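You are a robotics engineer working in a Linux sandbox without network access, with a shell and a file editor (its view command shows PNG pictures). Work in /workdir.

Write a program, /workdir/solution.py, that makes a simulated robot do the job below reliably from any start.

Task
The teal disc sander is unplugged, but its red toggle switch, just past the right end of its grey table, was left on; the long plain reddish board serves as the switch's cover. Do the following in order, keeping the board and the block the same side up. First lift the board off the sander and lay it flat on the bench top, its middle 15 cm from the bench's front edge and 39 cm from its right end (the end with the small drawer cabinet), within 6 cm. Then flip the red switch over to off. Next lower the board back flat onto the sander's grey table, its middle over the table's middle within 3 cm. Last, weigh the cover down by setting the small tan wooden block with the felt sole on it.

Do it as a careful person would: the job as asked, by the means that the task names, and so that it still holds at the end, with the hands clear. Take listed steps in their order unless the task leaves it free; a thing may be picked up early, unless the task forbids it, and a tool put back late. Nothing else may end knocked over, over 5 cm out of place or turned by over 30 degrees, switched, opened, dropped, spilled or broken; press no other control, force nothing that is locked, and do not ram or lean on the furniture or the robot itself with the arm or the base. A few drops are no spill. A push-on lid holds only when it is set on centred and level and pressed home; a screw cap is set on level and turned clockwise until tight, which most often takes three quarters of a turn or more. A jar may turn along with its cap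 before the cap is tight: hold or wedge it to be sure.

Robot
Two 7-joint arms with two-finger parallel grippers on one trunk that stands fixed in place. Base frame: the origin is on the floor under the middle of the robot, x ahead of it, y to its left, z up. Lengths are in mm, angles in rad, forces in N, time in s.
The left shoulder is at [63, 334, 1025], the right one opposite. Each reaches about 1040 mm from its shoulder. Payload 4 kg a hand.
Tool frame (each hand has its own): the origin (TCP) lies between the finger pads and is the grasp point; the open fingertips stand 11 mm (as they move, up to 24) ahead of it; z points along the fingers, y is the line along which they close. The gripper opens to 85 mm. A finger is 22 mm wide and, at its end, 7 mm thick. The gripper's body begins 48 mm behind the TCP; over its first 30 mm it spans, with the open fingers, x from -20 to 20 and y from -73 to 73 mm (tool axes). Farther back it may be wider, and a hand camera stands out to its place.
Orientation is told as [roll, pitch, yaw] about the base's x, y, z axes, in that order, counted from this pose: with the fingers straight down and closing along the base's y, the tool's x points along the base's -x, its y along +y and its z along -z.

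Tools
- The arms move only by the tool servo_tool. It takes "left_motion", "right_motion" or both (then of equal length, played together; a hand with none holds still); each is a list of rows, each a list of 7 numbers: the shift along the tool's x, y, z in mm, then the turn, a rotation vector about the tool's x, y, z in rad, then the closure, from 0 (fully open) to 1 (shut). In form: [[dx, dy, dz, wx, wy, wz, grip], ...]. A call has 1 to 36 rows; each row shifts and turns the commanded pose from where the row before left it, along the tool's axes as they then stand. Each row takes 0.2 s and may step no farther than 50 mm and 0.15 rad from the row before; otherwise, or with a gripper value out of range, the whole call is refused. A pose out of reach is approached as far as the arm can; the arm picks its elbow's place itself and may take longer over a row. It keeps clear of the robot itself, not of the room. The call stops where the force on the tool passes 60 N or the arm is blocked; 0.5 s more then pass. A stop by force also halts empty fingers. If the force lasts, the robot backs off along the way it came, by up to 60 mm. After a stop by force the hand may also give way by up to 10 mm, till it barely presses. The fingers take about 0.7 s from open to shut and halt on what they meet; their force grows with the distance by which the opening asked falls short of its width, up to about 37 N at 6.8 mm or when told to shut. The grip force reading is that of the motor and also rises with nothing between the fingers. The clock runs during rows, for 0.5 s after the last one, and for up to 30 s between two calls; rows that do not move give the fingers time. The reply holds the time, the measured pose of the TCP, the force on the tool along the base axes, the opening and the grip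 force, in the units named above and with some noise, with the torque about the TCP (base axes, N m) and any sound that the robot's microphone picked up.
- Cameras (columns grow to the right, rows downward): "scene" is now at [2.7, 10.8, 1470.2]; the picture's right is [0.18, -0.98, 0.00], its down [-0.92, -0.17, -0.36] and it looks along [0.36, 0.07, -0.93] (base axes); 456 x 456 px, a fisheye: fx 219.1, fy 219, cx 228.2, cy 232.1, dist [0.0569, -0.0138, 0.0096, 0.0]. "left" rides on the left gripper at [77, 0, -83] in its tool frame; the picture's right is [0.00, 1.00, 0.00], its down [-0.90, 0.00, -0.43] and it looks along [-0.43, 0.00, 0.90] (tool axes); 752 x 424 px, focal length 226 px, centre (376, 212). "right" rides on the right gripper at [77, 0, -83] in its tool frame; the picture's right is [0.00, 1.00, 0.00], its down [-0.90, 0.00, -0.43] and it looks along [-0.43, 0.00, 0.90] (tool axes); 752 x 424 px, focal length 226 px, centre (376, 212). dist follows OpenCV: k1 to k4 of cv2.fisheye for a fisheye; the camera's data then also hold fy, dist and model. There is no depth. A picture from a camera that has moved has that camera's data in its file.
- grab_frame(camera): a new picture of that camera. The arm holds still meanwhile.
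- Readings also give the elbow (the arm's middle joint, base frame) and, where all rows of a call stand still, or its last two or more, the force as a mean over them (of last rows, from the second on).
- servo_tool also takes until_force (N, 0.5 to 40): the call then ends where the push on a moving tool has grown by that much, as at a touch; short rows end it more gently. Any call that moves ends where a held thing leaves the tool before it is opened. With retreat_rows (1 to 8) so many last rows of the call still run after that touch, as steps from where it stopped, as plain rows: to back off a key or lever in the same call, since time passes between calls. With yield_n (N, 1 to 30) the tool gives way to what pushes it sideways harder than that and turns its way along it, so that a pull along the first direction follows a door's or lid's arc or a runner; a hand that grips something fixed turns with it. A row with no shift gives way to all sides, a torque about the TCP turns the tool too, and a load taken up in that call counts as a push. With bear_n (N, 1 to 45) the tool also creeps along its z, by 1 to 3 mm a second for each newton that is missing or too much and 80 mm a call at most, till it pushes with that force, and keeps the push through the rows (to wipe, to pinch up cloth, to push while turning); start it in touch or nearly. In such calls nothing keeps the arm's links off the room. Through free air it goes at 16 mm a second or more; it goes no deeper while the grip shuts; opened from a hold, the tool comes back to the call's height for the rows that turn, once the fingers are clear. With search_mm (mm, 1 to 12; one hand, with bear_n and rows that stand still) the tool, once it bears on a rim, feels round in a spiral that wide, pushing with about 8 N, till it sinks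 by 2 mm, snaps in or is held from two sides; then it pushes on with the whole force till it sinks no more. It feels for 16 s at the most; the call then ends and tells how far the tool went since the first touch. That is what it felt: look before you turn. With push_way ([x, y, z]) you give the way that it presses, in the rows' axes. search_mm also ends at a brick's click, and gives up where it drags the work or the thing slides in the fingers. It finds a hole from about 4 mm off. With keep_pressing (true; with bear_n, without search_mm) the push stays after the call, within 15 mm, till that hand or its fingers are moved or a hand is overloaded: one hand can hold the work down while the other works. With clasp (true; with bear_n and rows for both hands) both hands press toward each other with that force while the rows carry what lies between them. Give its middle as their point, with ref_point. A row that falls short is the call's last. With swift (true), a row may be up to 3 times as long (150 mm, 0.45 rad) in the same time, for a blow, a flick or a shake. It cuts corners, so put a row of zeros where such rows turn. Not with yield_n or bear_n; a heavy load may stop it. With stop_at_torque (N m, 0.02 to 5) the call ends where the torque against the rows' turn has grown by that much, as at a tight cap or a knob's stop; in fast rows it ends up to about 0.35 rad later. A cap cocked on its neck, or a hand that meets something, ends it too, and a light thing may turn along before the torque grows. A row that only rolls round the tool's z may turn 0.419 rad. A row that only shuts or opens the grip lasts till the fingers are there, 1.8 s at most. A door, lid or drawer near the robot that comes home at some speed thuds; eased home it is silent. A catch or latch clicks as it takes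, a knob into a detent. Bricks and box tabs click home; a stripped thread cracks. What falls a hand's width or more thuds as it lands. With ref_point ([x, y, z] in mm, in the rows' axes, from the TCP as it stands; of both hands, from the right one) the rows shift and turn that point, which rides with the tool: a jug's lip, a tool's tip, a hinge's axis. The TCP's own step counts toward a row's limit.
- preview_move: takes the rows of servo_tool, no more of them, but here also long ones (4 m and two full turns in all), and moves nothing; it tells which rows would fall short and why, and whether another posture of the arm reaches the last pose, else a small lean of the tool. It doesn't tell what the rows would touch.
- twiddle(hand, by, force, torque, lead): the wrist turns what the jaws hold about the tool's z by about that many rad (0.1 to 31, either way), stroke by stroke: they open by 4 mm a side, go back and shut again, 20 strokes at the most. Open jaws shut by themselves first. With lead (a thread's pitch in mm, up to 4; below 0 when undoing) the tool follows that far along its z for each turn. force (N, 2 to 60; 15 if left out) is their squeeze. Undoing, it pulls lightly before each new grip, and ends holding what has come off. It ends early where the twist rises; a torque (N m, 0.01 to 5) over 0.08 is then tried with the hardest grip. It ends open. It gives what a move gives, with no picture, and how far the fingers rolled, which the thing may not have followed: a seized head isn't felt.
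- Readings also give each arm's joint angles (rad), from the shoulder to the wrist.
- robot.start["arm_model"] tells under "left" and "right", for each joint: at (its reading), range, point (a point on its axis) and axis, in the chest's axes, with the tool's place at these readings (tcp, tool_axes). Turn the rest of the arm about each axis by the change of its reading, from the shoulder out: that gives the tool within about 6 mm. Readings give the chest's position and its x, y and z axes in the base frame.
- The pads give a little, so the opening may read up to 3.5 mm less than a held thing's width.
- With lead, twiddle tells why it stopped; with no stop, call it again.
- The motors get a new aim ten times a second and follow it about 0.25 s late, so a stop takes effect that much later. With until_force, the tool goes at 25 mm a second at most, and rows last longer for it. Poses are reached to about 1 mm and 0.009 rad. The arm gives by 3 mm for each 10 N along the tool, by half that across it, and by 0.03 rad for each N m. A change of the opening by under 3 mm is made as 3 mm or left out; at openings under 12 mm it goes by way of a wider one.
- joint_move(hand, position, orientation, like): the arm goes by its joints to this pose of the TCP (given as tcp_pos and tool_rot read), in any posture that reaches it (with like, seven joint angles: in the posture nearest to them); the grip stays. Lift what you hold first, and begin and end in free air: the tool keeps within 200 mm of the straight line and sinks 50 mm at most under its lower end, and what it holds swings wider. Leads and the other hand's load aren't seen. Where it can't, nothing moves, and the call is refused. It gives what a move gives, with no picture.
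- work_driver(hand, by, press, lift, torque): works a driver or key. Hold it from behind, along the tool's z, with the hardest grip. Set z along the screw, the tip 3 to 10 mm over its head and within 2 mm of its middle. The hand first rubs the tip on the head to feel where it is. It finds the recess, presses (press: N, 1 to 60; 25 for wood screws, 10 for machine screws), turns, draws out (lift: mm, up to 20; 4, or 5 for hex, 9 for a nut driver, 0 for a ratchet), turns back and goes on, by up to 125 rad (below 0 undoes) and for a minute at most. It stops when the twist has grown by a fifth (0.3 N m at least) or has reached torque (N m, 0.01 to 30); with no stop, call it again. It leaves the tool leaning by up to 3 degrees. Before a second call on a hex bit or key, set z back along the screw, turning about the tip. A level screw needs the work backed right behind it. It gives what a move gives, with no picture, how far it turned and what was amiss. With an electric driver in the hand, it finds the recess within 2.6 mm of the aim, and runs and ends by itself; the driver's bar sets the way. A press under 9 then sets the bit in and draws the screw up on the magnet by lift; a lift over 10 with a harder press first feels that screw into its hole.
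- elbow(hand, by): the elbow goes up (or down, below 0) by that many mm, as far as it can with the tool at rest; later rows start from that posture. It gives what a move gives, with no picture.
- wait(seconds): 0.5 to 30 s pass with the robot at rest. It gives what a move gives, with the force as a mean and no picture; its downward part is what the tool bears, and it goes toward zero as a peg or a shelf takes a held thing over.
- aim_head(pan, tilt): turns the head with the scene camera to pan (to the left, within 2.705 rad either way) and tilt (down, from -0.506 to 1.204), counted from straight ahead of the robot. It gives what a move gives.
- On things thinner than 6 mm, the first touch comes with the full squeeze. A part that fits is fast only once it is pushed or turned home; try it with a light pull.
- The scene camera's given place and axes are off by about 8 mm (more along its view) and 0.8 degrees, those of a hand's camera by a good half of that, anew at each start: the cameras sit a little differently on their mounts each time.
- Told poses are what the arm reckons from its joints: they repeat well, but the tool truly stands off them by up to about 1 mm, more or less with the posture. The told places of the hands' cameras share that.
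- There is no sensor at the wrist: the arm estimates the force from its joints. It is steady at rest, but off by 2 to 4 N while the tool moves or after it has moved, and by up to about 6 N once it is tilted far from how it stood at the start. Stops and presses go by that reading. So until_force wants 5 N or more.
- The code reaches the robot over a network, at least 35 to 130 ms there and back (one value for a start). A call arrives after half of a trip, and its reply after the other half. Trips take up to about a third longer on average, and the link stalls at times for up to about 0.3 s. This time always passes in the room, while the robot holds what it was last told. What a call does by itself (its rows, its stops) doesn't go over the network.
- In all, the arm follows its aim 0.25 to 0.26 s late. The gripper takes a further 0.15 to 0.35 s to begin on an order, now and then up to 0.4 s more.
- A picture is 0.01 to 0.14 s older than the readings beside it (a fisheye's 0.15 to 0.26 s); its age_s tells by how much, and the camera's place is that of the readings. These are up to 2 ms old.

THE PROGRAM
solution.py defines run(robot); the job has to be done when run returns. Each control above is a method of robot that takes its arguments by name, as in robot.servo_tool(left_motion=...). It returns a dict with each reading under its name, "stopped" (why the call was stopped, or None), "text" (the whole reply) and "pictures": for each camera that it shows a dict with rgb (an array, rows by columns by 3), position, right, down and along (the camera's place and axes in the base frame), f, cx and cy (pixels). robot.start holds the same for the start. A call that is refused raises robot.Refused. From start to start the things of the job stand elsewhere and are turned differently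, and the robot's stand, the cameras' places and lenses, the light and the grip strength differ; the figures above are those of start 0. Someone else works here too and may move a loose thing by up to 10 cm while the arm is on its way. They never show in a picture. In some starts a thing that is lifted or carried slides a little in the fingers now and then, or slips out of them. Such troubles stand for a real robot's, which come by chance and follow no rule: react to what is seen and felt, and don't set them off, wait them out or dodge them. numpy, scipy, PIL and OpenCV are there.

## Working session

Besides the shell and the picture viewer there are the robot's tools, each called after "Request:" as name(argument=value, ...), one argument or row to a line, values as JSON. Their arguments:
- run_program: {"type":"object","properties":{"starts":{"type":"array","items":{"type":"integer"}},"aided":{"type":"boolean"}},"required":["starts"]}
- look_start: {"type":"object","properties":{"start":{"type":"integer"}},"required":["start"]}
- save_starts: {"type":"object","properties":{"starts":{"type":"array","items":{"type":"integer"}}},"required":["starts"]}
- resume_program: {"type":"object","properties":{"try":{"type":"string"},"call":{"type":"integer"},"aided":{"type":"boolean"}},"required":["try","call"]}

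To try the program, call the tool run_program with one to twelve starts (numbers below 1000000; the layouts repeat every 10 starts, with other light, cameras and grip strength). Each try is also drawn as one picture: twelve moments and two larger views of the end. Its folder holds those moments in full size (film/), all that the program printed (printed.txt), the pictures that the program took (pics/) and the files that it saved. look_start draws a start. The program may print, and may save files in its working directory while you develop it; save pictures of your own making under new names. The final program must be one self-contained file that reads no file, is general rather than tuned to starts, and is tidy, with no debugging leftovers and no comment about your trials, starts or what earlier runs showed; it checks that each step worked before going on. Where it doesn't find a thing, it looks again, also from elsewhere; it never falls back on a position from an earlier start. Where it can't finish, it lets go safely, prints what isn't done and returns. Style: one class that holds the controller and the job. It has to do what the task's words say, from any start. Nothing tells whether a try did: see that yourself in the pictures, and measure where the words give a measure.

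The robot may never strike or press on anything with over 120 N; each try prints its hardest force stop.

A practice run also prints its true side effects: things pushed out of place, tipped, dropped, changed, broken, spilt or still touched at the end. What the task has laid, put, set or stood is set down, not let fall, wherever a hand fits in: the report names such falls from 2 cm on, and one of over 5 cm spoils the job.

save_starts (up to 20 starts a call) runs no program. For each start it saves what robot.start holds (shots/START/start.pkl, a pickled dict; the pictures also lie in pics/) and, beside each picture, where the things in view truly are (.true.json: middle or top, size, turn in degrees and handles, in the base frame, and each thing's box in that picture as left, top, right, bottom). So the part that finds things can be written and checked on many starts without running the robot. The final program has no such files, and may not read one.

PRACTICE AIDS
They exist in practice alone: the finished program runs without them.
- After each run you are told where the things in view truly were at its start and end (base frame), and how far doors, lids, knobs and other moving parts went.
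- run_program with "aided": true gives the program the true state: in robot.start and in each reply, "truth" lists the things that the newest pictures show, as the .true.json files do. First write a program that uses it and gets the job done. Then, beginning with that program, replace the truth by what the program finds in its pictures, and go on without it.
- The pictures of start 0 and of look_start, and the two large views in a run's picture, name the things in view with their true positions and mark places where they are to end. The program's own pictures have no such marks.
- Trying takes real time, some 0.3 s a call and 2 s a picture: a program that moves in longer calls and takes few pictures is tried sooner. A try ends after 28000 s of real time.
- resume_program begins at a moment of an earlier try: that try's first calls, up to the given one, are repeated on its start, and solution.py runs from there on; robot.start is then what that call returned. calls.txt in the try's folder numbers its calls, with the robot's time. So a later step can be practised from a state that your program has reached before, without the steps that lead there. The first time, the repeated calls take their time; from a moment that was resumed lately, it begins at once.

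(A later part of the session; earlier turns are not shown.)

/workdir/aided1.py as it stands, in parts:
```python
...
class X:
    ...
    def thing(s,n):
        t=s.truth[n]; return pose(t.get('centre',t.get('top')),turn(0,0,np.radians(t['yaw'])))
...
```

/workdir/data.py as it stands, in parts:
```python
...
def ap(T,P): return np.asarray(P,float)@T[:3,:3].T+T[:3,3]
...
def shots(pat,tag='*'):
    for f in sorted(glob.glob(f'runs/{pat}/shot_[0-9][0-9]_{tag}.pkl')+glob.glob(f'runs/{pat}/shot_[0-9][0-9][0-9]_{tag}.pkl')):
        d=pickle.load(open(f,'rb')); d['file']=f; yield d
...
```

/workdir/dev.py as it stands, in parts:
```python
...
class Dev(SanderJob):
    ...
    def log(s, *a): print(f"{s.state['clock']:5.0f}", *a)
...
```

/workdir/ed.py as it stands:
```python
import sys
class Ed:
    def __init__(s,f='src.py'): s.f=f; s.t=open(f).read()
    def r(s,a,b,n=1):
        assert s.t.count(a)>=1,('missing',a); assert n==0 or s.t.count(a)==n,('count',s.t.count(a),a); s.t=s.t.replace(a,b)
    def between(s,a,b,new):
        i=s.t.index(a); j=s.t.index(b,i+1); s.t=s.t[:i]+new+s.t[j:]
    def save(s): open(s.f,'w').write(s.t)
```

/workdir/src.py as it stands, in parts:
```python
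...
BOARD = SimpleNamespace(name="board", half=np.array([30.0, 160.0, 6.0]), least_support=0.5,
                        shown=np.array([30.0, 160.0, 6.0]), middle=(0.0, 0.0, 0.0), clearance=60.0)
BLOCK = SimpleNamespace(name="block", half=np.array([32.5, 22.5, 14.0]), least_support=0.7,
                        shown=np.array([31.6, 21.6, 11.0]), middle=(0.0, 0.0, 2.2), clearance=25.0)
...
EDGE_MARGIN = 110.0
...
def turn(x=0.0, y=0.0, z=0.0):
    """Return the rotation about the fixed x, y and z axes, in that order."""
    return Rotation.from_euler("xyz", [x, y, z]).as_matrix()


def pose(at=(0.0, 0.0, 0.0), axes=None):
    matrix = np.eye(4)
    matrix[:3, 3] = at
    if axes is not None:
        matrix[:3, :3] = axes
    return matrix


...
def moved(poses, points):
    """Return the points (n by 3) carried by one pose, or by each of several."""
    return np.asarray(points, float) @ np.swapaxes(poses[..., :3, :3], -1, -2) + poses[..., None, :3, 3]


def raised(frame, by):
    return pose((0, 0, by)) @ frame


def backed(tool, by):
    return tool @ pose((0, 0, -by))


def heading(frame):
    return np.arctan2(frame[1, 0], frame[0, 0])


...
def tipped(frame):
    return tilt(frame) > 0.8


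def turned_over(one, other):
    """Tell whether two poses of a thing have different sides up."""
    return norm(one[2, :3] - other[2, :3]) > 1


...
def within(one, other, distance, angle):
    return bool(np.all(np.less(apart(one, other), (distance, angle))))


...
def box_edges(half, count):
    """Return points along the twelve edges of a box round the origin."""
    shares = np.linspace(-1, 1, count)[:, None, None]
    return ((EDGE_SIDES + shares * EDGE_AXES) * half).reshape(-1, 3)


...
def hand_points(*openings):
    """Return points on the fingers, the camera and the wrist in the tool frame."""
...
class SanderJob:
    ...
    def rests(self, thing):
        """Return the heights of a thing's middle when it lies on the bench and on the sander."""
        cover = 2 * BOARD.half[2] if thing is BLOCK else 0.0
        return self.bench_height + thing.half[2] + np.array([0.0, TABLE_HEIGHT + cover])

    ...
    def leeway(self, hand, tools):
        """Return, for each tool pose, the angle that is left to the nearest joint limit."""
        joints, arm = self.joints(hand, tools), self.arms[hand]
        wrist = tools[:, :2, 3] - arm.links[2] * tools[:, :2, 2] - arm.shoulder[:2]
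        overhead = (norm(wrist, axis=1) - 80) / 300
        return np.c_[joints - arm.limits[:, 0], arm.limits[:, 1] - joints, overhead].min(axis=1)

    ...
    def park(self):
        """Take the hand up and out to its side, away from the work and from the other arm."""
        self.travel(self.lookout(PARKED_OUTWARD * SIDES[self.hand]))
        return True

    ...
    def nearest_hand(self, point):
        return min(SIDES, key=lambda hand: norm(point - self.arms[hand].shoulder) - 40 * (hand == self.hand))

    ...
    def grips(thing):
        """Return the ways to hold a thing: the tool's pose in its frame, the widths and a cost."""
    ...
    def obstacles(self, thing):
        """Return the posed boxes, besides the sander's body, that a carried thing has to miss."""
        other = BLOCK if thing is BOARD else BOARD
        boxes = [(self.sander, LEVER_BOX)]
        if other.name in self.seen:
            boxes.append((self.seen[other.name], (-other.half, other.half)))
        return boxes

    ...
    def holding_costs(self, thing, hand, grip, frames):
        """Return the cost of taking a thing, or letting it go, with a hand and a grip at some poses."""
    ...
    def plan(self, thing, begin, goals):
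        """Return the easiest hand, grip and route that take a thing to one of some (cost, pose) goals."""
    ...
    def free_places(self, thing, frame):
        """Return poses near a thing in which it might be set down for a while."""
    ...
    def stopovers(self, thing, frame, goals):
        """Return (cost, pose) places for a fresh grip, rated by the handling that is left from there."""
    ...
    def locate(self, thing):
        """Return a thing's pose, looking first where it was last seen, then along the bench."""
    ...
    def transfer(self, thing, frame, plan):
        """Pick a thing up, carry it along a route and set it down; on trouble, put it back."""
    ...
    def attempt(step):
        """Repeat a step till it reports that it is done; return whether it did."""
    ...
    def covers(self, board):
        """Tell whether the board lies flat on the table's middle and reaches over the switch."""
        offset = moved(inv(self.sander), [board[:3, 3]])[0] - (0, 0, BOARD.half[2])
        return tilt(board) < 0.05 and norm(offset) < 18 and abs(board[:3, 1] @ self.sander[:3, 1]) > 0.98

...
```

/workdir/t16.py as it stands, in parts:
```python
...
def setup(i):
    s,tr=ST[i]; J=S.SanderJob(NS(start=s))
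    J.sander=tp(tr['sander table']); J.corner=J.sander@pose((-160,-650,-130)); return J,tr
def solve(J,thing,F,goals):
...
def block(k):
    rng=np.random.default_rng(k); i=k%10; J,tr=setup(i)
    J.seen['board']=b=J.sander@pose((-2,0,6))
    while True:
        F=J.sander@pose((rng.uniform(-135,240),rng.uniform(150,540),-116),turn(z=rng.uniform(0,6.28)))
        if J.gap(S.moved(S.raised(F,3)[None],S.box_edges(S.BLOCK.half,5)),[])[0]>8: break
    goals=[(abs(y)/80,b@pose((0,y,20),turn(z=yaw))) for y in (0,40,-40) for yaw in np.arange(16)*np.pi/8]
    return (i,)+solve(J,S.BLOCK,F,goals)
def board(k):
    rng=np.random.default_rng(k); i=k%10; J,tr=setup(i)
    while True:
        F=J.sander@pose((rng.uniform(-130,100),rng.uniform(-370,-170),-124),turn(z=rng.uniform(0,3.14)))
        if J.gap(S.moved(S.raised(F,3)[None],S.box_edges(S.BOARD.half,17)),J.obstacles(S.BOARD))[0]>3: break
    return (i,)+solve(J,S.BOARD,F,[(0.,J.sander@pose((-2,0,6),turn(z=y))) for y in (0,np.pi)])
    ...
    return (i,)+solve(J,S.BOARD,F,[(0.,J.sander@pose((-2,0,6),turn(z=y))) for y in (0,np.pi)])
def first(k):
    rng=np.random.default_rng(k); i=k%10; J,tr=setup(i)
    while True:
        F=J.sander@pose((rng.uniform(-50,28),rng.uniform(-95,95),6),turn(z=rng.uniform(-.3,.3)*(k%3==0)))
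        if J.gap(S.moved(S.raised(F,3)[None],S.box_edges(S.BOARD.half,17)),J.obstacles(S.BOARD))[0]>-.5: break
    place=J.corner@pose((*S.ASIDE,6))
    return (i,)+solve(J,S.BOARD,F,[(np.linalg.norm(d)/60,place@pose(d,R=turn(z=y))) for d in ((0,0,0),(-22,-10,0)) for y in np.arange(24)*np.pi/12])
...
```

```bash
cd /workdir && export OMP_NUM_THREADS=1 OPENBLAS_NUM_THREADS=1; python - <<'EOF'
from ed import Ed
e=Ed()
e.between('    def routes(self','    def holding_costs','''    def departure(self, thing, begin):
        """Return a lifted thing's first poses: clear of what is beside it, level, and in from the edge."""
        def gap(frame):
            return self.gap(moved(frame, box_edges(thing.half, 33)), self.obstacles(thing))

        clear = raised(begin, 10)
        if gap(clear) < 30:
            clear = max((pose(turn(z=yaw) @ self.sander[:3, 0] * 8) @ clear
                         for yaw in np.arange(8) * np.pi / 4), key=gap)
        level = clear if tipped(begin) else pose(clear[:3, 3], turn(z=heading(begin)))
        short = EDGE_MARGIN - (inv(self.corner) @ begin)[0, 3]
        inward = pose(short * self.corner[:3, 0]) @ level
        return [clear, raised(level, 35), inward] if short > 0 and gap(inward) > 20 else [clear, level]

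    def routes(self, thing, departure, end):
        """Return the ways that a thing might be carried, as lists of its poses up to above the end."""
        *first, level = departure
        arrival = raised(end, thing.clearance)
        if turned_over(level, end):
            return [[first[0], raised(first[0], 15), arrival]]
        side = np.sign(moved(inv(self.sander), [level[:3, 3], end[:3, 3]])[:, 1].sum())
        bend = moved(self.sander, [(-50, 190 * side, 0)])[0]
        half_turned = Rotation.from_matrix([level[:3, :3], end[:3, :3]]).mean().as_matrix()
        detours = [[], [pose(end[:3, 3], level[:3, :3])], [pose(level[:3, 3], end[:3, :3])]]
        detours += [[pose(bend, axes)] for axes in (level[:3, :3], half_turned, end[:3, :3])]
        low = max(level[2, 3] - 10, end[2, 3]) + thing.clearance
        high = max(low, self.rests(thing)[-1] + thing.clearance)
        return [[*first, *(raised(stop, height - stop[2, 3]) for stop in (level, *detour, end)), arrival]
                for height in sorted({low, high}) for detour in detours]

''')
e.r('''        best = SimpleNamespace(cost=np.inf)
        body,''','''        best, departure = SimpleNamespace(cost=np.inf), self.departure(thing, begin)
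        body,''')
e.r('self.routes(thing, begin, end)','self.routes(thing, departure, end)')
e.save()
EOF
cat > p4.py <<'EOF'
from t16 import *
for i,u,v,y in ((1,-91,-141,50),(0,-64,-163,45)):
  J,tr=setup(i); F=J.sander@pose((u,v,-124),turn(z=np.radians(y)))
  print(solve(J,S.BOARD,F,[(0.,J.sander@pose((-2,0,6),turn(z=y))) for y in (0,np.pi)]))
EOF
python p4.py; python t16.py front 0 100 | cut -c1-150 | grep -v 'DONE c[45]'; python t16.py first 0 100 | grep -v ': .DONE c[45]'| cut -c1-150; python t16.py block 0 150 | cut -c1-150
```

```text
(0, np.float64(6.056089044365915), '[-91, -141] y50: rDONE c6.1')
(0, np.float64(2.7777972273760883), '[-64, -163] y45: rDONE c2.8')
6 [-90, -60] y2: l[-60, -320]c8.4 l[-60, -320]c2.9 lDONE c2.3
0 [-95, -60] y14: STUCK
1 [-120, -105] y36: r[-60, -320]c4.9 rDONE c0.9
2 [-122, -145] y62: r[-60, -320]c6.0 rDONE c1.0
100 stuck 1 regrip 3 45s
100 stuck 0 regrip 0 115s
0 [-13, 161] y20: STUCK
3 [-16, 167] y-134: STUCK
0 [35, 180] y110: STUCK
150 stuck 3 regrip 0 45s
```

```bash
cd /workdir && export OMP_NUM_THREADS=1 OPENBLAS_NUM_THREADS=1; python - <<'EOF'
t=open('t16.py').read()
t=t.replace("def first(k):","""def under(k):
    rng=np.random.default_rng(k); i=k%10; J,tr=setup(i)
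    J.seen['board']=b=J.sander@pose((-2,0,6))
    while True:
        F=J.sander@pose((rng.uniform(-130,130),rng.uniform(110,210),-116),turn(z=rng.uniform(0,6.28)))
        if J.gap(S.moved(S.raised(F,3)[None],S.box_edges(S.BLOCK.half,5)),[])[0]>4: break
    goals=[(abs(y)/80,b@pose((0,y,20),turn(z=yaw))) for y in (0,40,-40) for yaw in np.arange(16)*np.pi/8]
    n=sum(np.isfinite(J.holding_costs(S.BLOCK,h,g,F[None])[0]) for h in S.SIDES for g in J.grips(S.BLOCK))
    r=solve(J,S.BLOCK,F,goals); return (i,r[0],r[1],r[2]+f' grips {n}')
def first(k):""")
open('t16.py','w').write(t)
EOF
python t16.py under 0 60 | grep -v ': .DONE'| cut -c1-110
```

```text
2 [-62, 140] y-67: STUCK grips 0
4 [115, 161] y-9: STUCK grips 0
9 [72, 182] y-31: STUCK grips 0
6 [17, 153] y34: STUCK grips 0
7 [-19, 171] y-95: STUCK grips 0
8 [-26, 182] y101: r[-60, 320]c3.1 rDONE c0.4 grips 8
2 [40, 156] y-5: STUCK grips 0
4 [-44, 151] y-153: STUCK grips 0
1 [-7, 178] y14: r[-60, 320]c6.0 rDONE c0.1 grips 7
3 [-15, 167] y-33: STUCK grips 0
5 [-42, 156] y-24: STUCK grips 2
7 [53, 176] y25: STUCK grips 0
9 [0, 164] y49: STUCK grips 0
2 [71, 154] y-51: STUCK grips 0
5 [19, 163] y-85: STUCK grips 0
7 [63, 185] y167: l[30, 320]c2.9 lDONE c0.3 grips 7
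8 [-29, 170] y-175: STUCK grips 0
9 [-36, 169] y141: r[-60, 210]c7.0 rDONE c1.0 grips 8
2 [30, 167] y-173: STUCK grips 0
6 [58, 164] y85: STUCK grips 0
7 [48, 157] y-57: STUCK grips 0
9 [23, 193] y42: l[-60, 320]c4.7 lDONE c0.9 grips 1
60 stuck 17 regrip 5 49s
```

```bash
cd /workdir && export OMP_NUM_THREADS=1 OPENBLAS_NUM_THREADS=1; cat > p4.py <<'EOF'
from t16 import *
np.set_printoptions(precision=2,suppress=True,linewidth=200)
for i,u,v,y in ((9,0,164,49),(7,-19,171,-95),(9,72,182,-31),(8,-29,170,-175)):
  J,tr=setup(i); J.seen['board']=J.sander@pose((-2,0,6)); F=J.sander@pose((u,v,-116),turn(z=np.radians(y))); B=J.obstacles(S.BLOCK); out=[]
  for hand in S.SIDES:
   for g in J.grips(S.BLOCK):
    T=(F@g.pose)[None]; pts=S.hand_points(g.width,g.opening)
    if T[0,2,2]>-.4 or J.leeway(hand,T)[0]<.05: continue
    G=np.array([J.gap(S.moved(S.backed(T,b),pts)[0][:,None],B) for b in (0,35)]); k=np.unravel_index(G.argmin(),G.shape)
    out.append((round(G.min()),hand,g.width,(J.sander[:3,:3].T@T[0,:3,2]),'pt',pts[k[1]],k[0],ap(np.linalg.inv(J.sander)@S.backed(T[0],35*k[0]),pts[k[1]][None])[0].round()))
  print(u,v,y)
  for o in sorted(out,key=lambda o:-o[0])[:3]: print('  ',*o)
EOF
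python p4.py
```

```text
0 164 49
   -19 left 45.0 [-0.33 -0.38 -0.87] pt [-11.   22.5  21.9] 0 [   9.  140. -116.]
   -19 left 45.0 [-0.17 -0.2  -0.97] pt [-11.   22.5  21.9] 0 [   9.  140. -119.]
   -19 left 65.0 [ 0.65 -0.57 -0.5 ] pt [11.  32.5 17.7] 0 [ -13.  132. -109.]
-19 171 -95
   -2 left 45.0 [-0.08 -0.86 -0.5 ] pt [ 11.  -30.   21.9] 0 [  10.  158. -109.]
   -4 left 45.0 [-0.06 -0.7  -0.71] pt [ 11.  -30.   21.9] 0 [  10.  156. -112.]
   -4 left 45.0 [-0.06 -0.7  -0.71] pt [-11.   30.   21.9] 0 [  10.  156. -112.]
72 182 -31
   7 left 65.0 [ 0.  0. -1.] pt [-36.4 -21.  -78. ] 0 [ 35. 162. -26.]
   -10 left 45.0 [ 0.  0. -1.] pt [ 20.  -70.9 -85. ] 0 [ 18. 132. -15.]
   -10 left 45.0 [ 0.  0. -1.] pt [-20.   70.9 -85. ] 0 [ 18. 132. -15.]
-29 170 -175
   2 left 65.0 [ 0.08 -0.86 -0.5 ] pt [ 11.  -32.5  17.7] 0 [   4.  162. -109.]
   2 right 65.0 [ 0.08 -0.86 -0.5 ] pt [ 11.  -32.5  17.7] 0 [   4.  162. -109.]
   1 right 65.0 [ 0.06 -0.7  -0.71] pt [ 11.  -32.5  17.7] 0 [   4.  161. -112.]
```

```bash
cd /workdir && export OMP_NUM_THREADS=1 OPENBLAS_NUM_THREADS=1; cat > p4.py <<'EOF'
from t16 import *
def f(k):
    rng=np.random.default_rng(k); i=k%10; J,tr=setup(i)
    J.seen['board']=b=J.sander@pose((-2,0,6))
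    while True:
        u,v=rng.uniform(-100,100),rng.uniform(110,190)
        F=J.sander@pose((u,v,-116),turn(z=rng.uniform(0,6.28)))
        if J.gap(S.moved(S.raised(F,3)[None],S.box_edges(S.BLOCK.half,5)),[])[0]>2: break
    goals=[(abs(y)/80,b@pose((0,y,20),turn(z=yaw))) for y in (0,40,-40) for yaw in np.arange(16)*np.pi/8]
    J.hand=J.nearest_hand(F[:3,3])
    if J.plan(S.BLOCK,F,goals) or J.plan(S.BLOCK,F,J.stopovers(S.BLOCK,F,goals)): return 'ok'
    del J.seen['board']
    p=J.plan(S.BLOCK,F,[(0.,x) for x in J.free_places(S.BLOCK,F)])
    return 'B' if p else f'stuck {i} {u:.0f} {v:.0f}'
with Pool(2) as P: R=P.map(f,range(100))
import collections; print(collections.Counter(R))
EOF
python p4.py
```

```text
Counter({'ok': 54, 'B': 45, 'stuck 4 79 152': 1})
```

```bash
cd /workdir && export OMP_NUM_THREADS=1 OPENBLAS_NUM_THREADS=1; python - <<'EOF'
from ed import Ed
e=Ed()
e.between('    def bring(self','    # ------------------------------------------------------------------ the job','''    def beside_table(self, block):
        """Tell whether the block lies on the bench where the cover's end hangs over it, or nearly."""
        _, y, z = moved(inv(self.sander), [block[:3, 3]])[0]
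        return z < 0 and abs(y) < BOARD.half[1] + 40

    def hinders(self, block, board):
        """Tell whether the block lies on the board, or would be shut in if the board were put back."""
        on_board = np.all(np.abs(moved(inv(board), [block[:3, 3]])[0]) < BOARD.half + (20, 20, 40))
        return on_board or (self.beside_table(block) and board[2, 3] < self.sander[2, 3])

    def bring(self, thing, goals, arrived):
        """Return whether a thing has been set down where it belongs; if not, take it toward there."""
        frame = self.locate(thing)
        if thing.name in self.set_down_gently and arrived(frame):
            return True
        if thing is BOARD and BLOCK.name in self.seen and self.hinders(self.locate(BLOCK), frame):
            thing, frame = BLOCK, self.seen[BLOCK.name]
            goals = [(0.0, place) for place in self.free_places(thing, frame)]
        plan = self.plan(thing, frame, goals) or self.plan(thing, frame, self.stopovers(thing, frame, goals))
        if plan is not None:
            self.transfer(thing, frame, plan)
        elif thing is BLOCK and self.beside_table(frame) and self.covers(self.seen[BOARD.name]):
            self.attempt(self.lay_board_aside)
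        else:
            raise RuntimeError(f"there is no way to move the {thing.name}")
        return False

''')
e.r('("setting the block on the board", self.weigh_down)','("weighing the board down there with the block", self.weigh_down)')
e.save()
EOF
cat > exp_under.py <<'EOF'

class Under(Dev):
    def run(s):
        rng = np.random.default_rng(int(s.state['pictures']['left']['rgb'].sum()))
        ok = all(s.attempt(f) for f in (s.find_sander, s.survey, s.lay_board_aside))
        u, v = rng.uniform(-40, 60), rng.uniform(150, 172); s.log('UNDER', round(u), round(v))
        goals = [(0.0, s.sander @ pose((u, v, -116), turn(z=y))) for y in rng.uniform(0, 1.5) + np.arange(4) * np.pi / 2]
        s.attempt(lambda: s.bring(BLOCK, goals, lambda b: within(b, goals[0][1], 15, np.inf)))
        del s.seen['block']; s.set_down_gently.discard('block'); s.log('PLACED')
        print('The result', ok and s.attempt(s.cover_switch) and s.attempt(s.weigh_down)); s.park()
def run(robot):
    import io, contextlib
    buf = io.StringIO()
    try:
        with contextlib.redirect_stdout(buf): Under(robot).run()
    finally:
        open('log.txt', 'w').write(buf.getvalue())
        print('\n'.join(l[:80] for l in buf.getvalue().split('\n') if l[:3] in ('Try', 'Not', 'The')))
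EOF
cat src.py dev.py exp_under.py > solution.py; python -c "import solution"
```

```text
(no output)
```

Request:
run_program(
  starts=[60,61,63,67],
  aided=true,
)

```text
start 60: the program ran to its end; ended at 720 s after 309 calls; force stops 0; side effects: wax tin was pushed out of place; picture: runs/021_start60/film.png
truly, at the start (base frame, mm): plain mahogany board middle [558.0, -53.0, 1016.0], turned 0.0 degrees; sander table top [590.0, -50.0, 1010.0], turned 0.0 degrees; felt polishing block middle [744.0, 300.0, 894.0], turned -60.0 degrees; sanding disc middle [654.0, -50.0, 1015.0], turned to 0.0 degrees (shut 0.0, open 360.0); wax tin middle [580.0, 204.0, 895.0], turned -90.0 degrees
truly, at the end (base frame, mm): plain mahogany board middle [587.0, -52.0, 1016.0], turned 0.0 degrees; sander switch middle [632.0, -172.0, 966.0], turned to 24.0 degrees (shut -24.0, open 24.0); sander table top [590.0, -50.0, 1010.0], turned 0.0 degrees; felt polishing block middle [589.0, -52.0, 1036.0], turned -22.0 degrees; wood offcut middle [520.0, -620.0, 891.0], turned -82.0 degrees; wood offcut middle [533.0, -576.0, 891.0], turned -122.0 degrees
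truly, parts that move: sanding disc turns from 0 (shut) to 360 (open) degrees: 0 at the start, 0 to 0 on the way, 0 at the end; sander switch turns from -24 (shut) to 24 (open) degrees: 24 at the start, 24 to 24 on the way, 24 at the end; right side bench drawer slides from 0 (shut) to 385 (open) mm: 0 at the start, 0 to 0 on the way, 0 at the end; top left small parts cabinet drawer slides from 0 (shut) to 125 (open) mm: 0 at the start, 0 to 0 on the way, 0 at the end; top third small parts cabinet drawer slides from 0 (shut) to 125 (open) mm: 0 at the start, 0 to 0 on the way, 0 at the end; middle second small parts cabinet drawer slides from 0 (shut) to 125 (open) mm: 0 at the start, 0 to 0 on the way, 0 at the end; middle left small parts cabinet drawer slides from 0 (shut) to 125 (open) mm: 0 at the start, 0 to 0 on the way, 0 at the end; bottom left small parts cabinet drawer slides from 0 (shut) to 125 (open) mm: 0 at the start, 0 to 0 on the way, 0 at the end
The result True

start 61: the program ran to its end; ended at 912 s after 349 calls; force stops 0; side effects: none; picture: runs/021_start61/film.png
truly, at the start (base frame, mm): plain mahogany board middle [326.0, -544.0, 1016.0], turned -45.0 degrees; side bench top top [472.0, -571.0, 880.0], turned -135.0 degrees; sander table top [311.0, -523.0, 1010.0], turned -45.0 degrees; felt polishing block middle [655.0, -279.0, 894.0], turned 134.0 degrees; sanding disc middle [357.0, -569.0, 1015.0], turned to 0.0 degrees (shut 0.0, open 360.0); wax tin middle [489.0, -331.0, 895.0], turned -135.0 degrees; oil pot middle [680.0, -182.0, 910.0], turned -45.0 degrees; mixing cup middle [772.0, -91.0, 910.0], turned -45.0 degrees
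truly, at the end (base frame, mm): plain mahogany board middle [308.0, -521.0, 1016.0], turned -46.0 degrees; sander switch middle [254.0, -639.0, 966.0], turned to 24.0 degrees (shut -24.0, open 24.0); sander table top [311.0, -523.0, 1010.0], turned -45.0 degrees; felt polishing block middle [308.0, -520.0, 1036.0], turned -46.0 degrees; sanding disc middle [357.0, -569.0, 1015.0], turned to 0.0 degrees (shut 0.0, open 360.0)
truly, parts that move: sanding disc turns from 0 (shut) to 360 (open) degrees: 0 at the start, 0 to 0 on the way, 0 at the end; right side bench drawer slides from 0 (shut) to 385 (open) mm: 0 at the start, 0 to 0 on the way, 0 at the end; top left small parts cabinet drawer slides from 0 (shut) to 125 (open) mm: 0 at the start, 0 to 0 on the way, 0 at the end; middle left small parts cabinet drawer slides from 0 (shut) to 125 (open) mm: 0 at the start, 0 to 0 on the way, 0 at the end; bottom left small parts cabinet drawer slides from 0 (shut) to 125 (open) mm: 0 at the start, 0 to 0 on the way, 0 at the end; top second small parts cabinet drawer slides from 0 (shut) to 125 (open) mm: 0 at the start, 0 to 0 on the way, 0 at the end; middle second small parts cabinet drawer slides from 0 (shut) to 125 (open) mm: 0 at the start, 0 to 0 on the way, 0 at the end; bottom second small parts cabinet drawer slides from 0 (shut) to 125 (open) mm: 0 at the start, 0 to 0 on the way, 0 at the end
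Trying again: the board is not where it was
The result True

start 63: the program ran to its end; ended at 897 s after 368 calls; force stops 0; side effects: none; picture: runs/021_start63/film.png
truly, at the start (base frame, mm): plain mahogany board middle [471.0, 331.0, 1016.0], turned 45.0 degrees; side bench top top [536.0, 508.0, 880.0], turned -45.0 degrees; sander table top [488.0, 346.0, 1010.0], turned 45.0 degrees; felt polishing block middle [193.0, 605.0, 894.0], turned -36.0 degrees; sanding disc middle [534.0, 392.0, 1015.0], turned to 0.0 degrees (shut 0.0, open 360.0); wax tin middle [308.0, 512.0, 895.0], turned -45.0 degrees
truly, at the end (base frame, mm): plain mahogany board middle [486.0, 344.0, 1016.0], turned 45.0 degrees; side bench top top [536.0, 508.0, 880.0], turned -45.0 degrees; sander switch middle [604.0, 290.0, 966.0], turned to 24.0 degrees (shut -24.0, open 24.0); sander table top [488.0, 346.0, 1010.0], turned 45.0 degrees; felt polishing block middle [487.0, 342.0, 1036.0], turned 45.0 degrees; wax tin middle [308.0, 512.0, 895.0], turned -45.0 degrees; sanding disc middle [534.0, 392.0, 1015.0], turned to 0.0 degrees (shut 0.0, open 360.0)
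truly, parts that move: sanding disc turns from 0 (shut) to 360 (open) degrees: 0 at the start, 0 to 0 on the way, 0 at the end; sander switch turns from -24 (shut) to 24 (open) degrees: 24 at the start, 24 to 24 on the way, 24 at the end; right side bench drawer slides from 0 (shut) to 385 (open) mm: 0 at the start, 0 to 0 on the way, 0 at the end; top left small parts cabinet drawer slides from 0 (shut) to 125 (open) mm: 0 at the start, 0 to 0 on the way, 0 at the end; middle left small parts cabinet drawer slides from 0 (shut) to 125 (open) mm: 0 at the start, 0 to 0 on the way, 0 at the end; top second small parts cabinet drawer slides from 0 (shut) to 125 (open) mm: 0 at the start, 0 to 0 on the way, 0 at the end; middle second small parts cabinet drawer slides from 0 (shut) to 125 (open) mm: 0 at the start, 0 to 0 on the way, 0 at the end; bottom left small parts cabinet drawer slides from 0 (shut) to 125 (open) mm: 0 at the start, 0 to 0 on the way, 0 at the end
Trying again: the left arm was stopped: stopped in row 5 (left hand): the held t
Trying again: the board is not where it was
Trying again: the left arm was stopped: stopped in row 5 (left hand): the held t
The result True

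start 67: the program ran to its end; ended at 812 s after 328 calls; force stops 0; side effects: wax tin was pushed out of place; picture: runs/021_start67/film.png
truly, at the start (base frame, mm): plain mahogany board middle [668.0, -50.0, 1016.0], turned 0.0 degrees; side bench top top [788.0, 30.0, 880.0], turned -90.0 degrees; sander switch middle [682.0, -172.0, 966.0], turned to 24.0 degrees (shut -24.0, open 24.0); sander table top [640.0, -50.0, 1010.0], turned 0.0 degrees; felt polishing block middle [518.0, 386.0, 894.0], turned -58.0 degrees; wax tin middle [591.0, 260.0, 895.0], turned -90.0 degrees; sanding disc middle [704.0, -50.0, 1015.0], turned to 0.0 degrees (shut 0.0, open 360.0)
truly, at the end (base frame, mm): plain mahogany board middle [637.0, -47.0, 1016.0], turned -180.0 degrees; sander switch middle [682.0, -172.0, 966.0], turned to 24.0 degrees (shut -24.0, open 24.0); sander table top [640.0, -50.0, 1010.0], turned 0.0 degrees; felt polishing block middle [638.0, -46.0, 1036.0], turned -23.0 degrees
truly, parts that move: sander switch turns from -24 (shut) to 24 (open) degrees: 24 at the start, 24 to 24 on the way, 24 at the end; sanding disc turns from 0 (shut) to 360 (open) degrees: 0 at the start, 0 to 0 on the way, 0 at the end; top left small parts cabinet drawer slides from 0 (shut) to 125 (open) mm: 0 at the start, 0 to 0 on the way, 0 at the end; middle second small parts cabinet drawer slides from 0 (shut) to 125 (open) mm: 0 at the start, 0 to 0 on the way, 0 at the end; right side bench drawer slides from 0 (shut) to 385 (open) mm: 0 at the start, 0 to 0 on the way, 0 at the end; middle third small parts cabinet drawer slides from 0 (shut) to 125 (open) mm: 0 at the start, 0 to 0 on the way, 0 at the end; middle left small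 parts cabinet drawer slides from 0 (shut) to 125 (open) mm: 0 at the start, 0 to 0 on the way, 0 at the end; bottom left small parts cabinet drawer slides from 0 (shut) to 125 (open) mm: 0 at the start, 0 to 0 on the way, 0 at the end
Trying again: the block is not where it was
The result True
```

```bash
cd /workdir && export OMP_NUM_THREADS=1; for s in 60 67; do sed -n '/UNDER/,$p' runs/021_start$s/log.txt | grep -v '   fit' | cut -c1-130; python - <<EOF
from data import *
last=None
for d in shots('021_start$s'):
    t=d['truth'].get('wax tin')
    if t and t['centre']!=last: last=t['centre']; print('   tin',d['file'][-32:],last,t['size'],ap(np.linalg.inv(d['mem']['sander']),[last]).round() if d['mem']['sander'] is not None else '')
EOF
done
```

```text
  105 UNDER -25 153
  134 calib left True [-1.6  3.2  2.5] [-0.06, 0.52, -0.19] 880.2
  155 #23 find block (157.2,350.5,-116.0 y121.2 t0.0) 0.98 0.3s
  168 #25 find block (156.6,350.3,-116.0 y119.1 t0.0) 0.97 0.2s
  168 plan left c5.64 grip [ 4.1 -0.  15.3] cam [0.97, -0.0, -0.26] stops 5 (-24.6,152.9,-116.0 y128.8 t0.0) 0.7s
  214 #29 find block (-24.0,153.9,-116.0 y129.9 t0.0) 0.98 0.3s
  214 PLACED
  234 #31 find board (-11.8,-258.1,-124.0 y44.9 t0.0) 1.00 0.3s
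  234 plan right c4.48 grip [   0.  -118.    14.7] cam [-0.0, 1.0, 0.0] stops 4 (-2.0,0.0,6.0 y-0.0 t0.0) 1.7s
  283 #37 find board (-0.8,-1.5,6.0 y-0.0 t0.0) 0.99 0.3s
  302 #39 find board (-1.0,-1.8,6.0 y0.0 t0.0) 1.00 0.3s
  326 #41 find block (-24.4,153.3,-116.0 y129.0 t0.0) 0.89 0.3s
  339 #43 find block (-24.2,153.5,-116.0 y129.9 t0.0) 0.97 0.2s
  339 plan None
  339 plan None
  361 #45 find board (-0.9,-1.6,6.0 y-0.0 t0.0) 1.00 0.3s
  384 #47 find block (-24.2,153.9,-116.0 y130.2 t0.0) 0.97 0.4s
  384 plan right c6.20 grip [   0.  -118.    14.7] cam [-0.0, 1.0, 0.0] stops 5 (-12.5,-257.3,-124.0 y45.1 t0.0) 8.0s
  440 #55 find board (-11.2,-258.5,-124.0 y45.4 t0.0) 1.00 0.3s
  464 #57 find board (-11.1,-259.1,-124.0 y45.4 t0.0) 0.99 0.3s
  489 #59 find block (-23.9,153.8,-116.0 y129.6 t0.0) 0.97 0.3s
  489 plan left c3.94 grip [ 4.1 -0.  15.3] cam [0.97, -0.0, -0.26] stops 4 (120.0,320.0,-116.0 y120.0 t0.0) 1.3s
  553 #63 find board (-11.3,-258.9,-124.0 y45.4 t0.0) 1.00 0.3s
  579 #65 find block (121.9,319.9,-116.0 y118.8 t0.0) 0.97 0.4s
  579 plan right c5.18 grip [   0.  -118.    14.7] cam [-0.0, 1.0, 0.0] stops 4 (-2.0,0.0,6.0 y-0.0 t0.0) 2.4s
  624 #71 find board (-1.5,-0.5,6.0 y0.2 t0.0) 1.00 0.3s
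  647 #73 find block (121.9,319.9,-116.0 y117.8 t0.0) 0.96 0.3s
  647 plan left c0.81 grip [ 4.1  0.  15.3] cam [-0.97, 0.0, 0.26] stops 5 (-1.5,-0.5,26.0 y157.7 t0.0) 0.6s
  694 #78 find board (-1.3,-0.4,6.0 y0.2 t0.0) 0.87 0.3s
  714 #80 find block (-0.3,-0.4,26.0 y156.8 t0.0) 0.99 0.3s
The result True
   tin rt60/shot_009_look_at-locate.pkl [580.0, 204.0, 895.0] [90.0, 90.0, 30.0] [[  -9.  255. -115.]]
   tin rt60/shot_028_look_at-locate.pkl [520.0, 178.0, 895.0] [90.0, 90.0, 30.0] [[ -69.  229. -115.]]
  120 UNDER 39 154
  149 calib left True [-3.5  2.   7.7] [-0.27, -0.08, -0.09] 879.9
  169 #23 find block (-119.8,437.5,-116.0 y121.5 t0.0) 0.99 0.3s
  185 #25 find block (-119.1,435.9,-116.0 y120.7 t0.0) 1.00 0.2s
  185 plan left c5.21 grip [ 0.   0.  11.7] cam [-0.0, -1.0, 0.0] stops 5 (38.9,154.1,-116.0 y163.0 t0.0) 1.5s
  230 #29 find block (39.3,155.2,-116.0 y163.7 t0.0) 1.00 0.3s
  230 PLACED
  249 #31 find board (-12.5,-256.9,-124.0 y60.2 t0.0) 1.00 0.3s
  249 plan right c5.14 grip [  0.  108.   14.7] cam [-0.0, -1.0, 0.0] stops 5 (-2.0,0.0,6.0 y180.0 t0.0) 1.8s
  297 #38 find board (-1.8,2.9,6.0 y0.2 t0.0) 1.00 0.3s
  318 #40 find board (-1.8,2.8,6.0 y0.2 t0.0) 1.00 0.3s
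  344 #42 find block (39.1,153.3,-116.0 y162.8 t0.0) 0.87 0.3s
  358 #44 find block (39.0,154.4,-116.0 y163.5 t0.0) 0.61 0.5s
  358 plan None
  358 plan None
  381 #46 find board (-1.9,3.2,6.0 y0.2 t0.0) 1.00 0.3s
  406 #48 find block (39.0,154.2,-116.0 y163.5 t0.0) 0.60 0.9s
  406 plan right c6.90 grip [   0.  -115.1   16.1] cam [-0.0, -0.99, 0.15] stops 4 (-34.2,-268.8,-124.0 y60.0 t0.0) 7.5s
  434  #51 hold_as_seen board 1.00 [ 1.1  2.4 -4. ] [-0.  0.  0.]
  440  #53 hold_as_seen board 1.00 [ 1.   1.3 -3.8] [-0.2  0.  -0. ]
  469 #55 find board (-33.2,-269.2,-124.0 y60.3 t0.0) 1.00 0.3s
  493 #57 find board (-33.2,-269.3,-124.0 y60.3 t0.0) 0.99 0.3s
  519 #59 find block (39.3,155.2,-116.0 y163.2 t0.0) 1.00 0.3s
  519 plan left c1.44 grip [-0.  -3.  11.3] cam [-0.0, -0.97, -0.26] stops 4 (30.0,320.0,-116.0 y180.0 t0.0) 0.7s
  532  #60 look_again block 0.15 [-33.4  41.6   0. ] [ 0.   0.  -2.1]
Trying again: the block is not where it was
  558 #62 find board (-33.4,-269.3,-124.0 y60.3 t0.0) 0.99 0.3s
  584 #64 find block (111.1,160.0,-116.0 y164.4 t0.0) 1.00 0.3s
  584 plan left c4.56 grip [ 4.1  0.  15.3] cam [-0.97, 0.0, 0.26] stops 5 (120.0,320.0,-116.0 y180.0 t0.0) 0.7s
  631 #68 find board (-33.3,-269.1,-124.0 y60.3 t0.0) 0.99 0.3s
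  658 #70 find block (119.5,320.3,-116.0 y-0.0 t0.0) 1.00 0.3s
  658 plan right c4.70 grip [  0.  118.   14.7] cam [-0.0, -1.0, 0.0] stops 5 (-2.0,0.0,6.0 y180.0 t0.0) 1.9s
  684  #74 hold_as_seen board 0.90 [-0.5 -5.2 -0.6] [ 0.2 -0.  -0. ]
  710 #77 find board (-0.7,3.4,6.0 y-0.1 t0.0) 1.00 0.3s
  733 #79 find block (119.3,320.4,-116.0 y-0.3 t0.0) 1.00 0.3s
  733 plan left c0.79 grip [-4.1  0.  15.3] cam [0.97, -0.0, 0.26] stops 5 (-0.7,3.4,26.0 y-22.6 t0.0) 0.4s
  783 #84 find board (-0.9,3.3,6.0 y-0.0 t0.0) 0.87 0.3s
  804 #86 find block (-0.9,4.2,26.0 y154.4 t0.0) 0.80 0.8s
The result True
   tin shot_000_find_sander-attempt.pkl [591.0, 260.0, 895.0] [90.0, 90.0, 30.0] 
   tin rt67/shot_028_look_at-locate.pkl [566.0, 173.0, 895.0] [90.0, 90.0, 30.0] [[ -73.  223. -115.]]
```

```bash
cd /workdir && export OMP_NUM_THREADS=1 OPENBLAS_NUM_THREADS=1; python - <<'EOF'
from ed import Ed
e=Ed()
e.between('        low = max(level[2, 3] - 10','    def holding_costs','''        height = self.rests(thing)[-1] + thing.clearance
        return [[*first, *(raised(stop, height - stop[2, 3]) for stop in (level, *detour, end)), arrival]
                for detour in detours]

''')
e.save()
EOF
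for m in "board 0 100" "front 0 100" "block 0 100"; do python t16.py $m | grep -v ': .DONE c[45]'| cut -c1-120; done; for s in 61 63; do grep -v '   fit' runs/021_start$s/log.txt | grep -A4 -B2 -E 'Trying' | cut -c1-150; done
```

```text
9 [70, -313] y109: r[30, -320]c3.3 rDONE c2.7
6 [55, -333] y125: STUCK
7 [64, -338] y100: r[30, -320]c3.3 rDONE c4.1
3 [-84, -326] y129: STUCK
7 [41, -219] y84: r[30, -320]c3.4 rDONE c4.1
0 [94, -323] y116: r[30, -320]c2.9 rDONE c2.6
4 [76, -266] y122: r[30, -320]c3.3 rDONE c2.8
9 [82, -356] y166: STUCK
3 [-57, -361] y113: r[-60, -320]c4.7 STUCK
6 [12, -335] y111: r[-60, -320]c5.5 STUCK
100 stuck 5 regrip 5 72s
6 [-90, -60] y2: STUCK
0 [-95, -60] y14: STUCK
1 [-120, -105] y36: r[-60, -320]c4.9 rDONE c0.9
2 [-122, -145] y62: r[-60, -320]c6.0 rDONE c1.0
100 stuck 2 regrip 2 38s
0 [-13, 161] y20: STUCK
3 [-16, 167] y-134: STUCK
100 stuck 2 regrip 0 29s
  691  #65 look_again board 1.00 [-5.9  2.   0. ] [ 0.   0.  -0.1]
  693  #66 look_again board 0.01 [-4.   1.3  0. ] [ 0.   0.  -1.8]
Trying again: the board is not where it was
  717 #68 find board (-47.8,-300.2,-124.0 y44.9 t0.0) 1.00 0.3s
  742   go err 0.9 0.006 [0.02, 0.2, -0.74, 1.55, 0.78, 1.45, -1.64] [0.62, 0.14, 0.0, 1.57, 0.64, 1.36, -1.52]
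  742 #70 find block (120.6,321.6,-116.0 y90.4 t0.0) 0.99 0.3s
  742 plan right c3.21 grip [  0.  118.   14.7] cam [-0.0, -1.0, 0.0] stops 4 (-2.0,0.0,6.0 y-0.0 t0.0) 0.8s
  164   servo stopped in row 5 (left hand): the held thing left the tool; the commanded pose i [] F [-1.2, 0.5, 0.1] w 20.7 (-21.8,388.5,16.8 y-80
  164   go err 49.5 0.005 [-0.74, 0.02, 0.11, 1.93, 0.27, 1.23, 1.37] [-0.84, -0.01, 0.0, 1.8, 0.26, 1.39, 1.41]
Trying again: the left arm was stopped: stopped in row 5 (left hand): the held thing left the tool; the commanded pose is now the measured one
  196 #22 find block (-19.5,375.7,-116.0 y82.9 t0.0) 1.00 0.3s
  196 plan left c7.82 grip [-0.  -3.  11.3] cam [-0.0, -0.97, -0.26] stops 4 (-36.7,151.8,-116.0 y171.9 t0.0) 1.0s
  209  #24 look_again block 0.57 [0.4 1.  0. ] [0.  0.  0.3]
  252 #26 find block (-37.2,147.5,-116.0 y-7.7 t0.0) 1.00 0.3s
--
  276 plan left c3.84 grip [  0.  120.9  16.1] cam [-0.0, -0.99, 0.15] stops 4 (-2.0,0.0,6.0 y-0.0 t0.0) 0.9s
  287  #29 look_again board 0.00 [-0.2  0.   0. ] [ 0.  0. -0.]
Trying again: the board is not where it was
  306 #31 find board (8.5,-344.5,-124.0 y44.6 t0.0) 0.99 0.3s
  306 plan left c2.53 grip [  0.  120.9  16.1] cam [-0.0, -0.99, 0.15] stops 4 (-2.0,0.0,6.0 y-0.0 t0.0) 0.9s
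  325  #34 hold_as_seen board 1.00 [-0.6  3.8 -4.2] [-0.4  0.  -0. ]
  330  #35 hold_as_seen board 1.00 [ 0.7  4.2 -4.7] [-0.6  0.   0. ]
--
  500   servo stopped in row 5 (left hand): the held thing left the tool; the commanded pose i [] F [-2.1, 2.9, 1.6] w 44.5 (-43.1,4.5,82.6 y-69.5
  500   go err 215.0 0.687 [-0.13, 0.1, -0.13, 1.61, -0.05, 1.3, 0.44] [0.45, 0.45, 0.0, 1.12, 0.1, 1.45, -0.72]
Trying again: the left arm was stopped: stopped in row 5 (left hand): the held thing left the tool; the commanded pose is now the measured one
  521 #52 find board (-22.5,-57.4,6.0 y22.9 t0.0) 0.88 0.3s
  535 #54 find board (-21.0,-57.4,6.0 y22.4 t0.0) 0.98 0.3s
  554 #56 find block (-37.3,147.4,-116.0 y-8.0 t0.0) 1.00 0.3s
  554 plan left c1.61 grip [ 0.  55.  14.7] cam [-0.0, -1.0, 0.0] stops 4 (-33.8,-266.1,-124.0 y59.9 t0.0) 2.5s
```

```bash
cd /workdir && export OMP_NUM_THREADS=1 OPENBLAS_NUM_THREADS=1; python - <<'EOF'
from ed import Ed
e=Ed()
e.between('        height = self.rests(thing)[-1]','    def holding_costs','''        high = self.rests(thing)[-1] + thing.clearance
        low = max(level[2, 3] - 10, end[2, 3]) + thing.clearance if thing is BOARD else high
        return [[*first, *(raised(stop, height - stop[2, 3]) for stop in (level, *detour, end)), arrival]
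                for height in sorted({low, max(low, high)}) for detour in detours]

''')
e.save()
EOF
for m in "board 0 200" "front 0 100"; do python t16.py $m | grep -E 'STUCK|LOOP|stuck'| cut -c1-120; done; cp src.py solution.py; awk 'length>112' src.py; python -m pyflakes src.py 2>/dev/null
```

```text
200 stuck 0 regrip 27 158s
0 [-95, -60] y14: STUCK
100 stuck 1 regrip 3 48s
```

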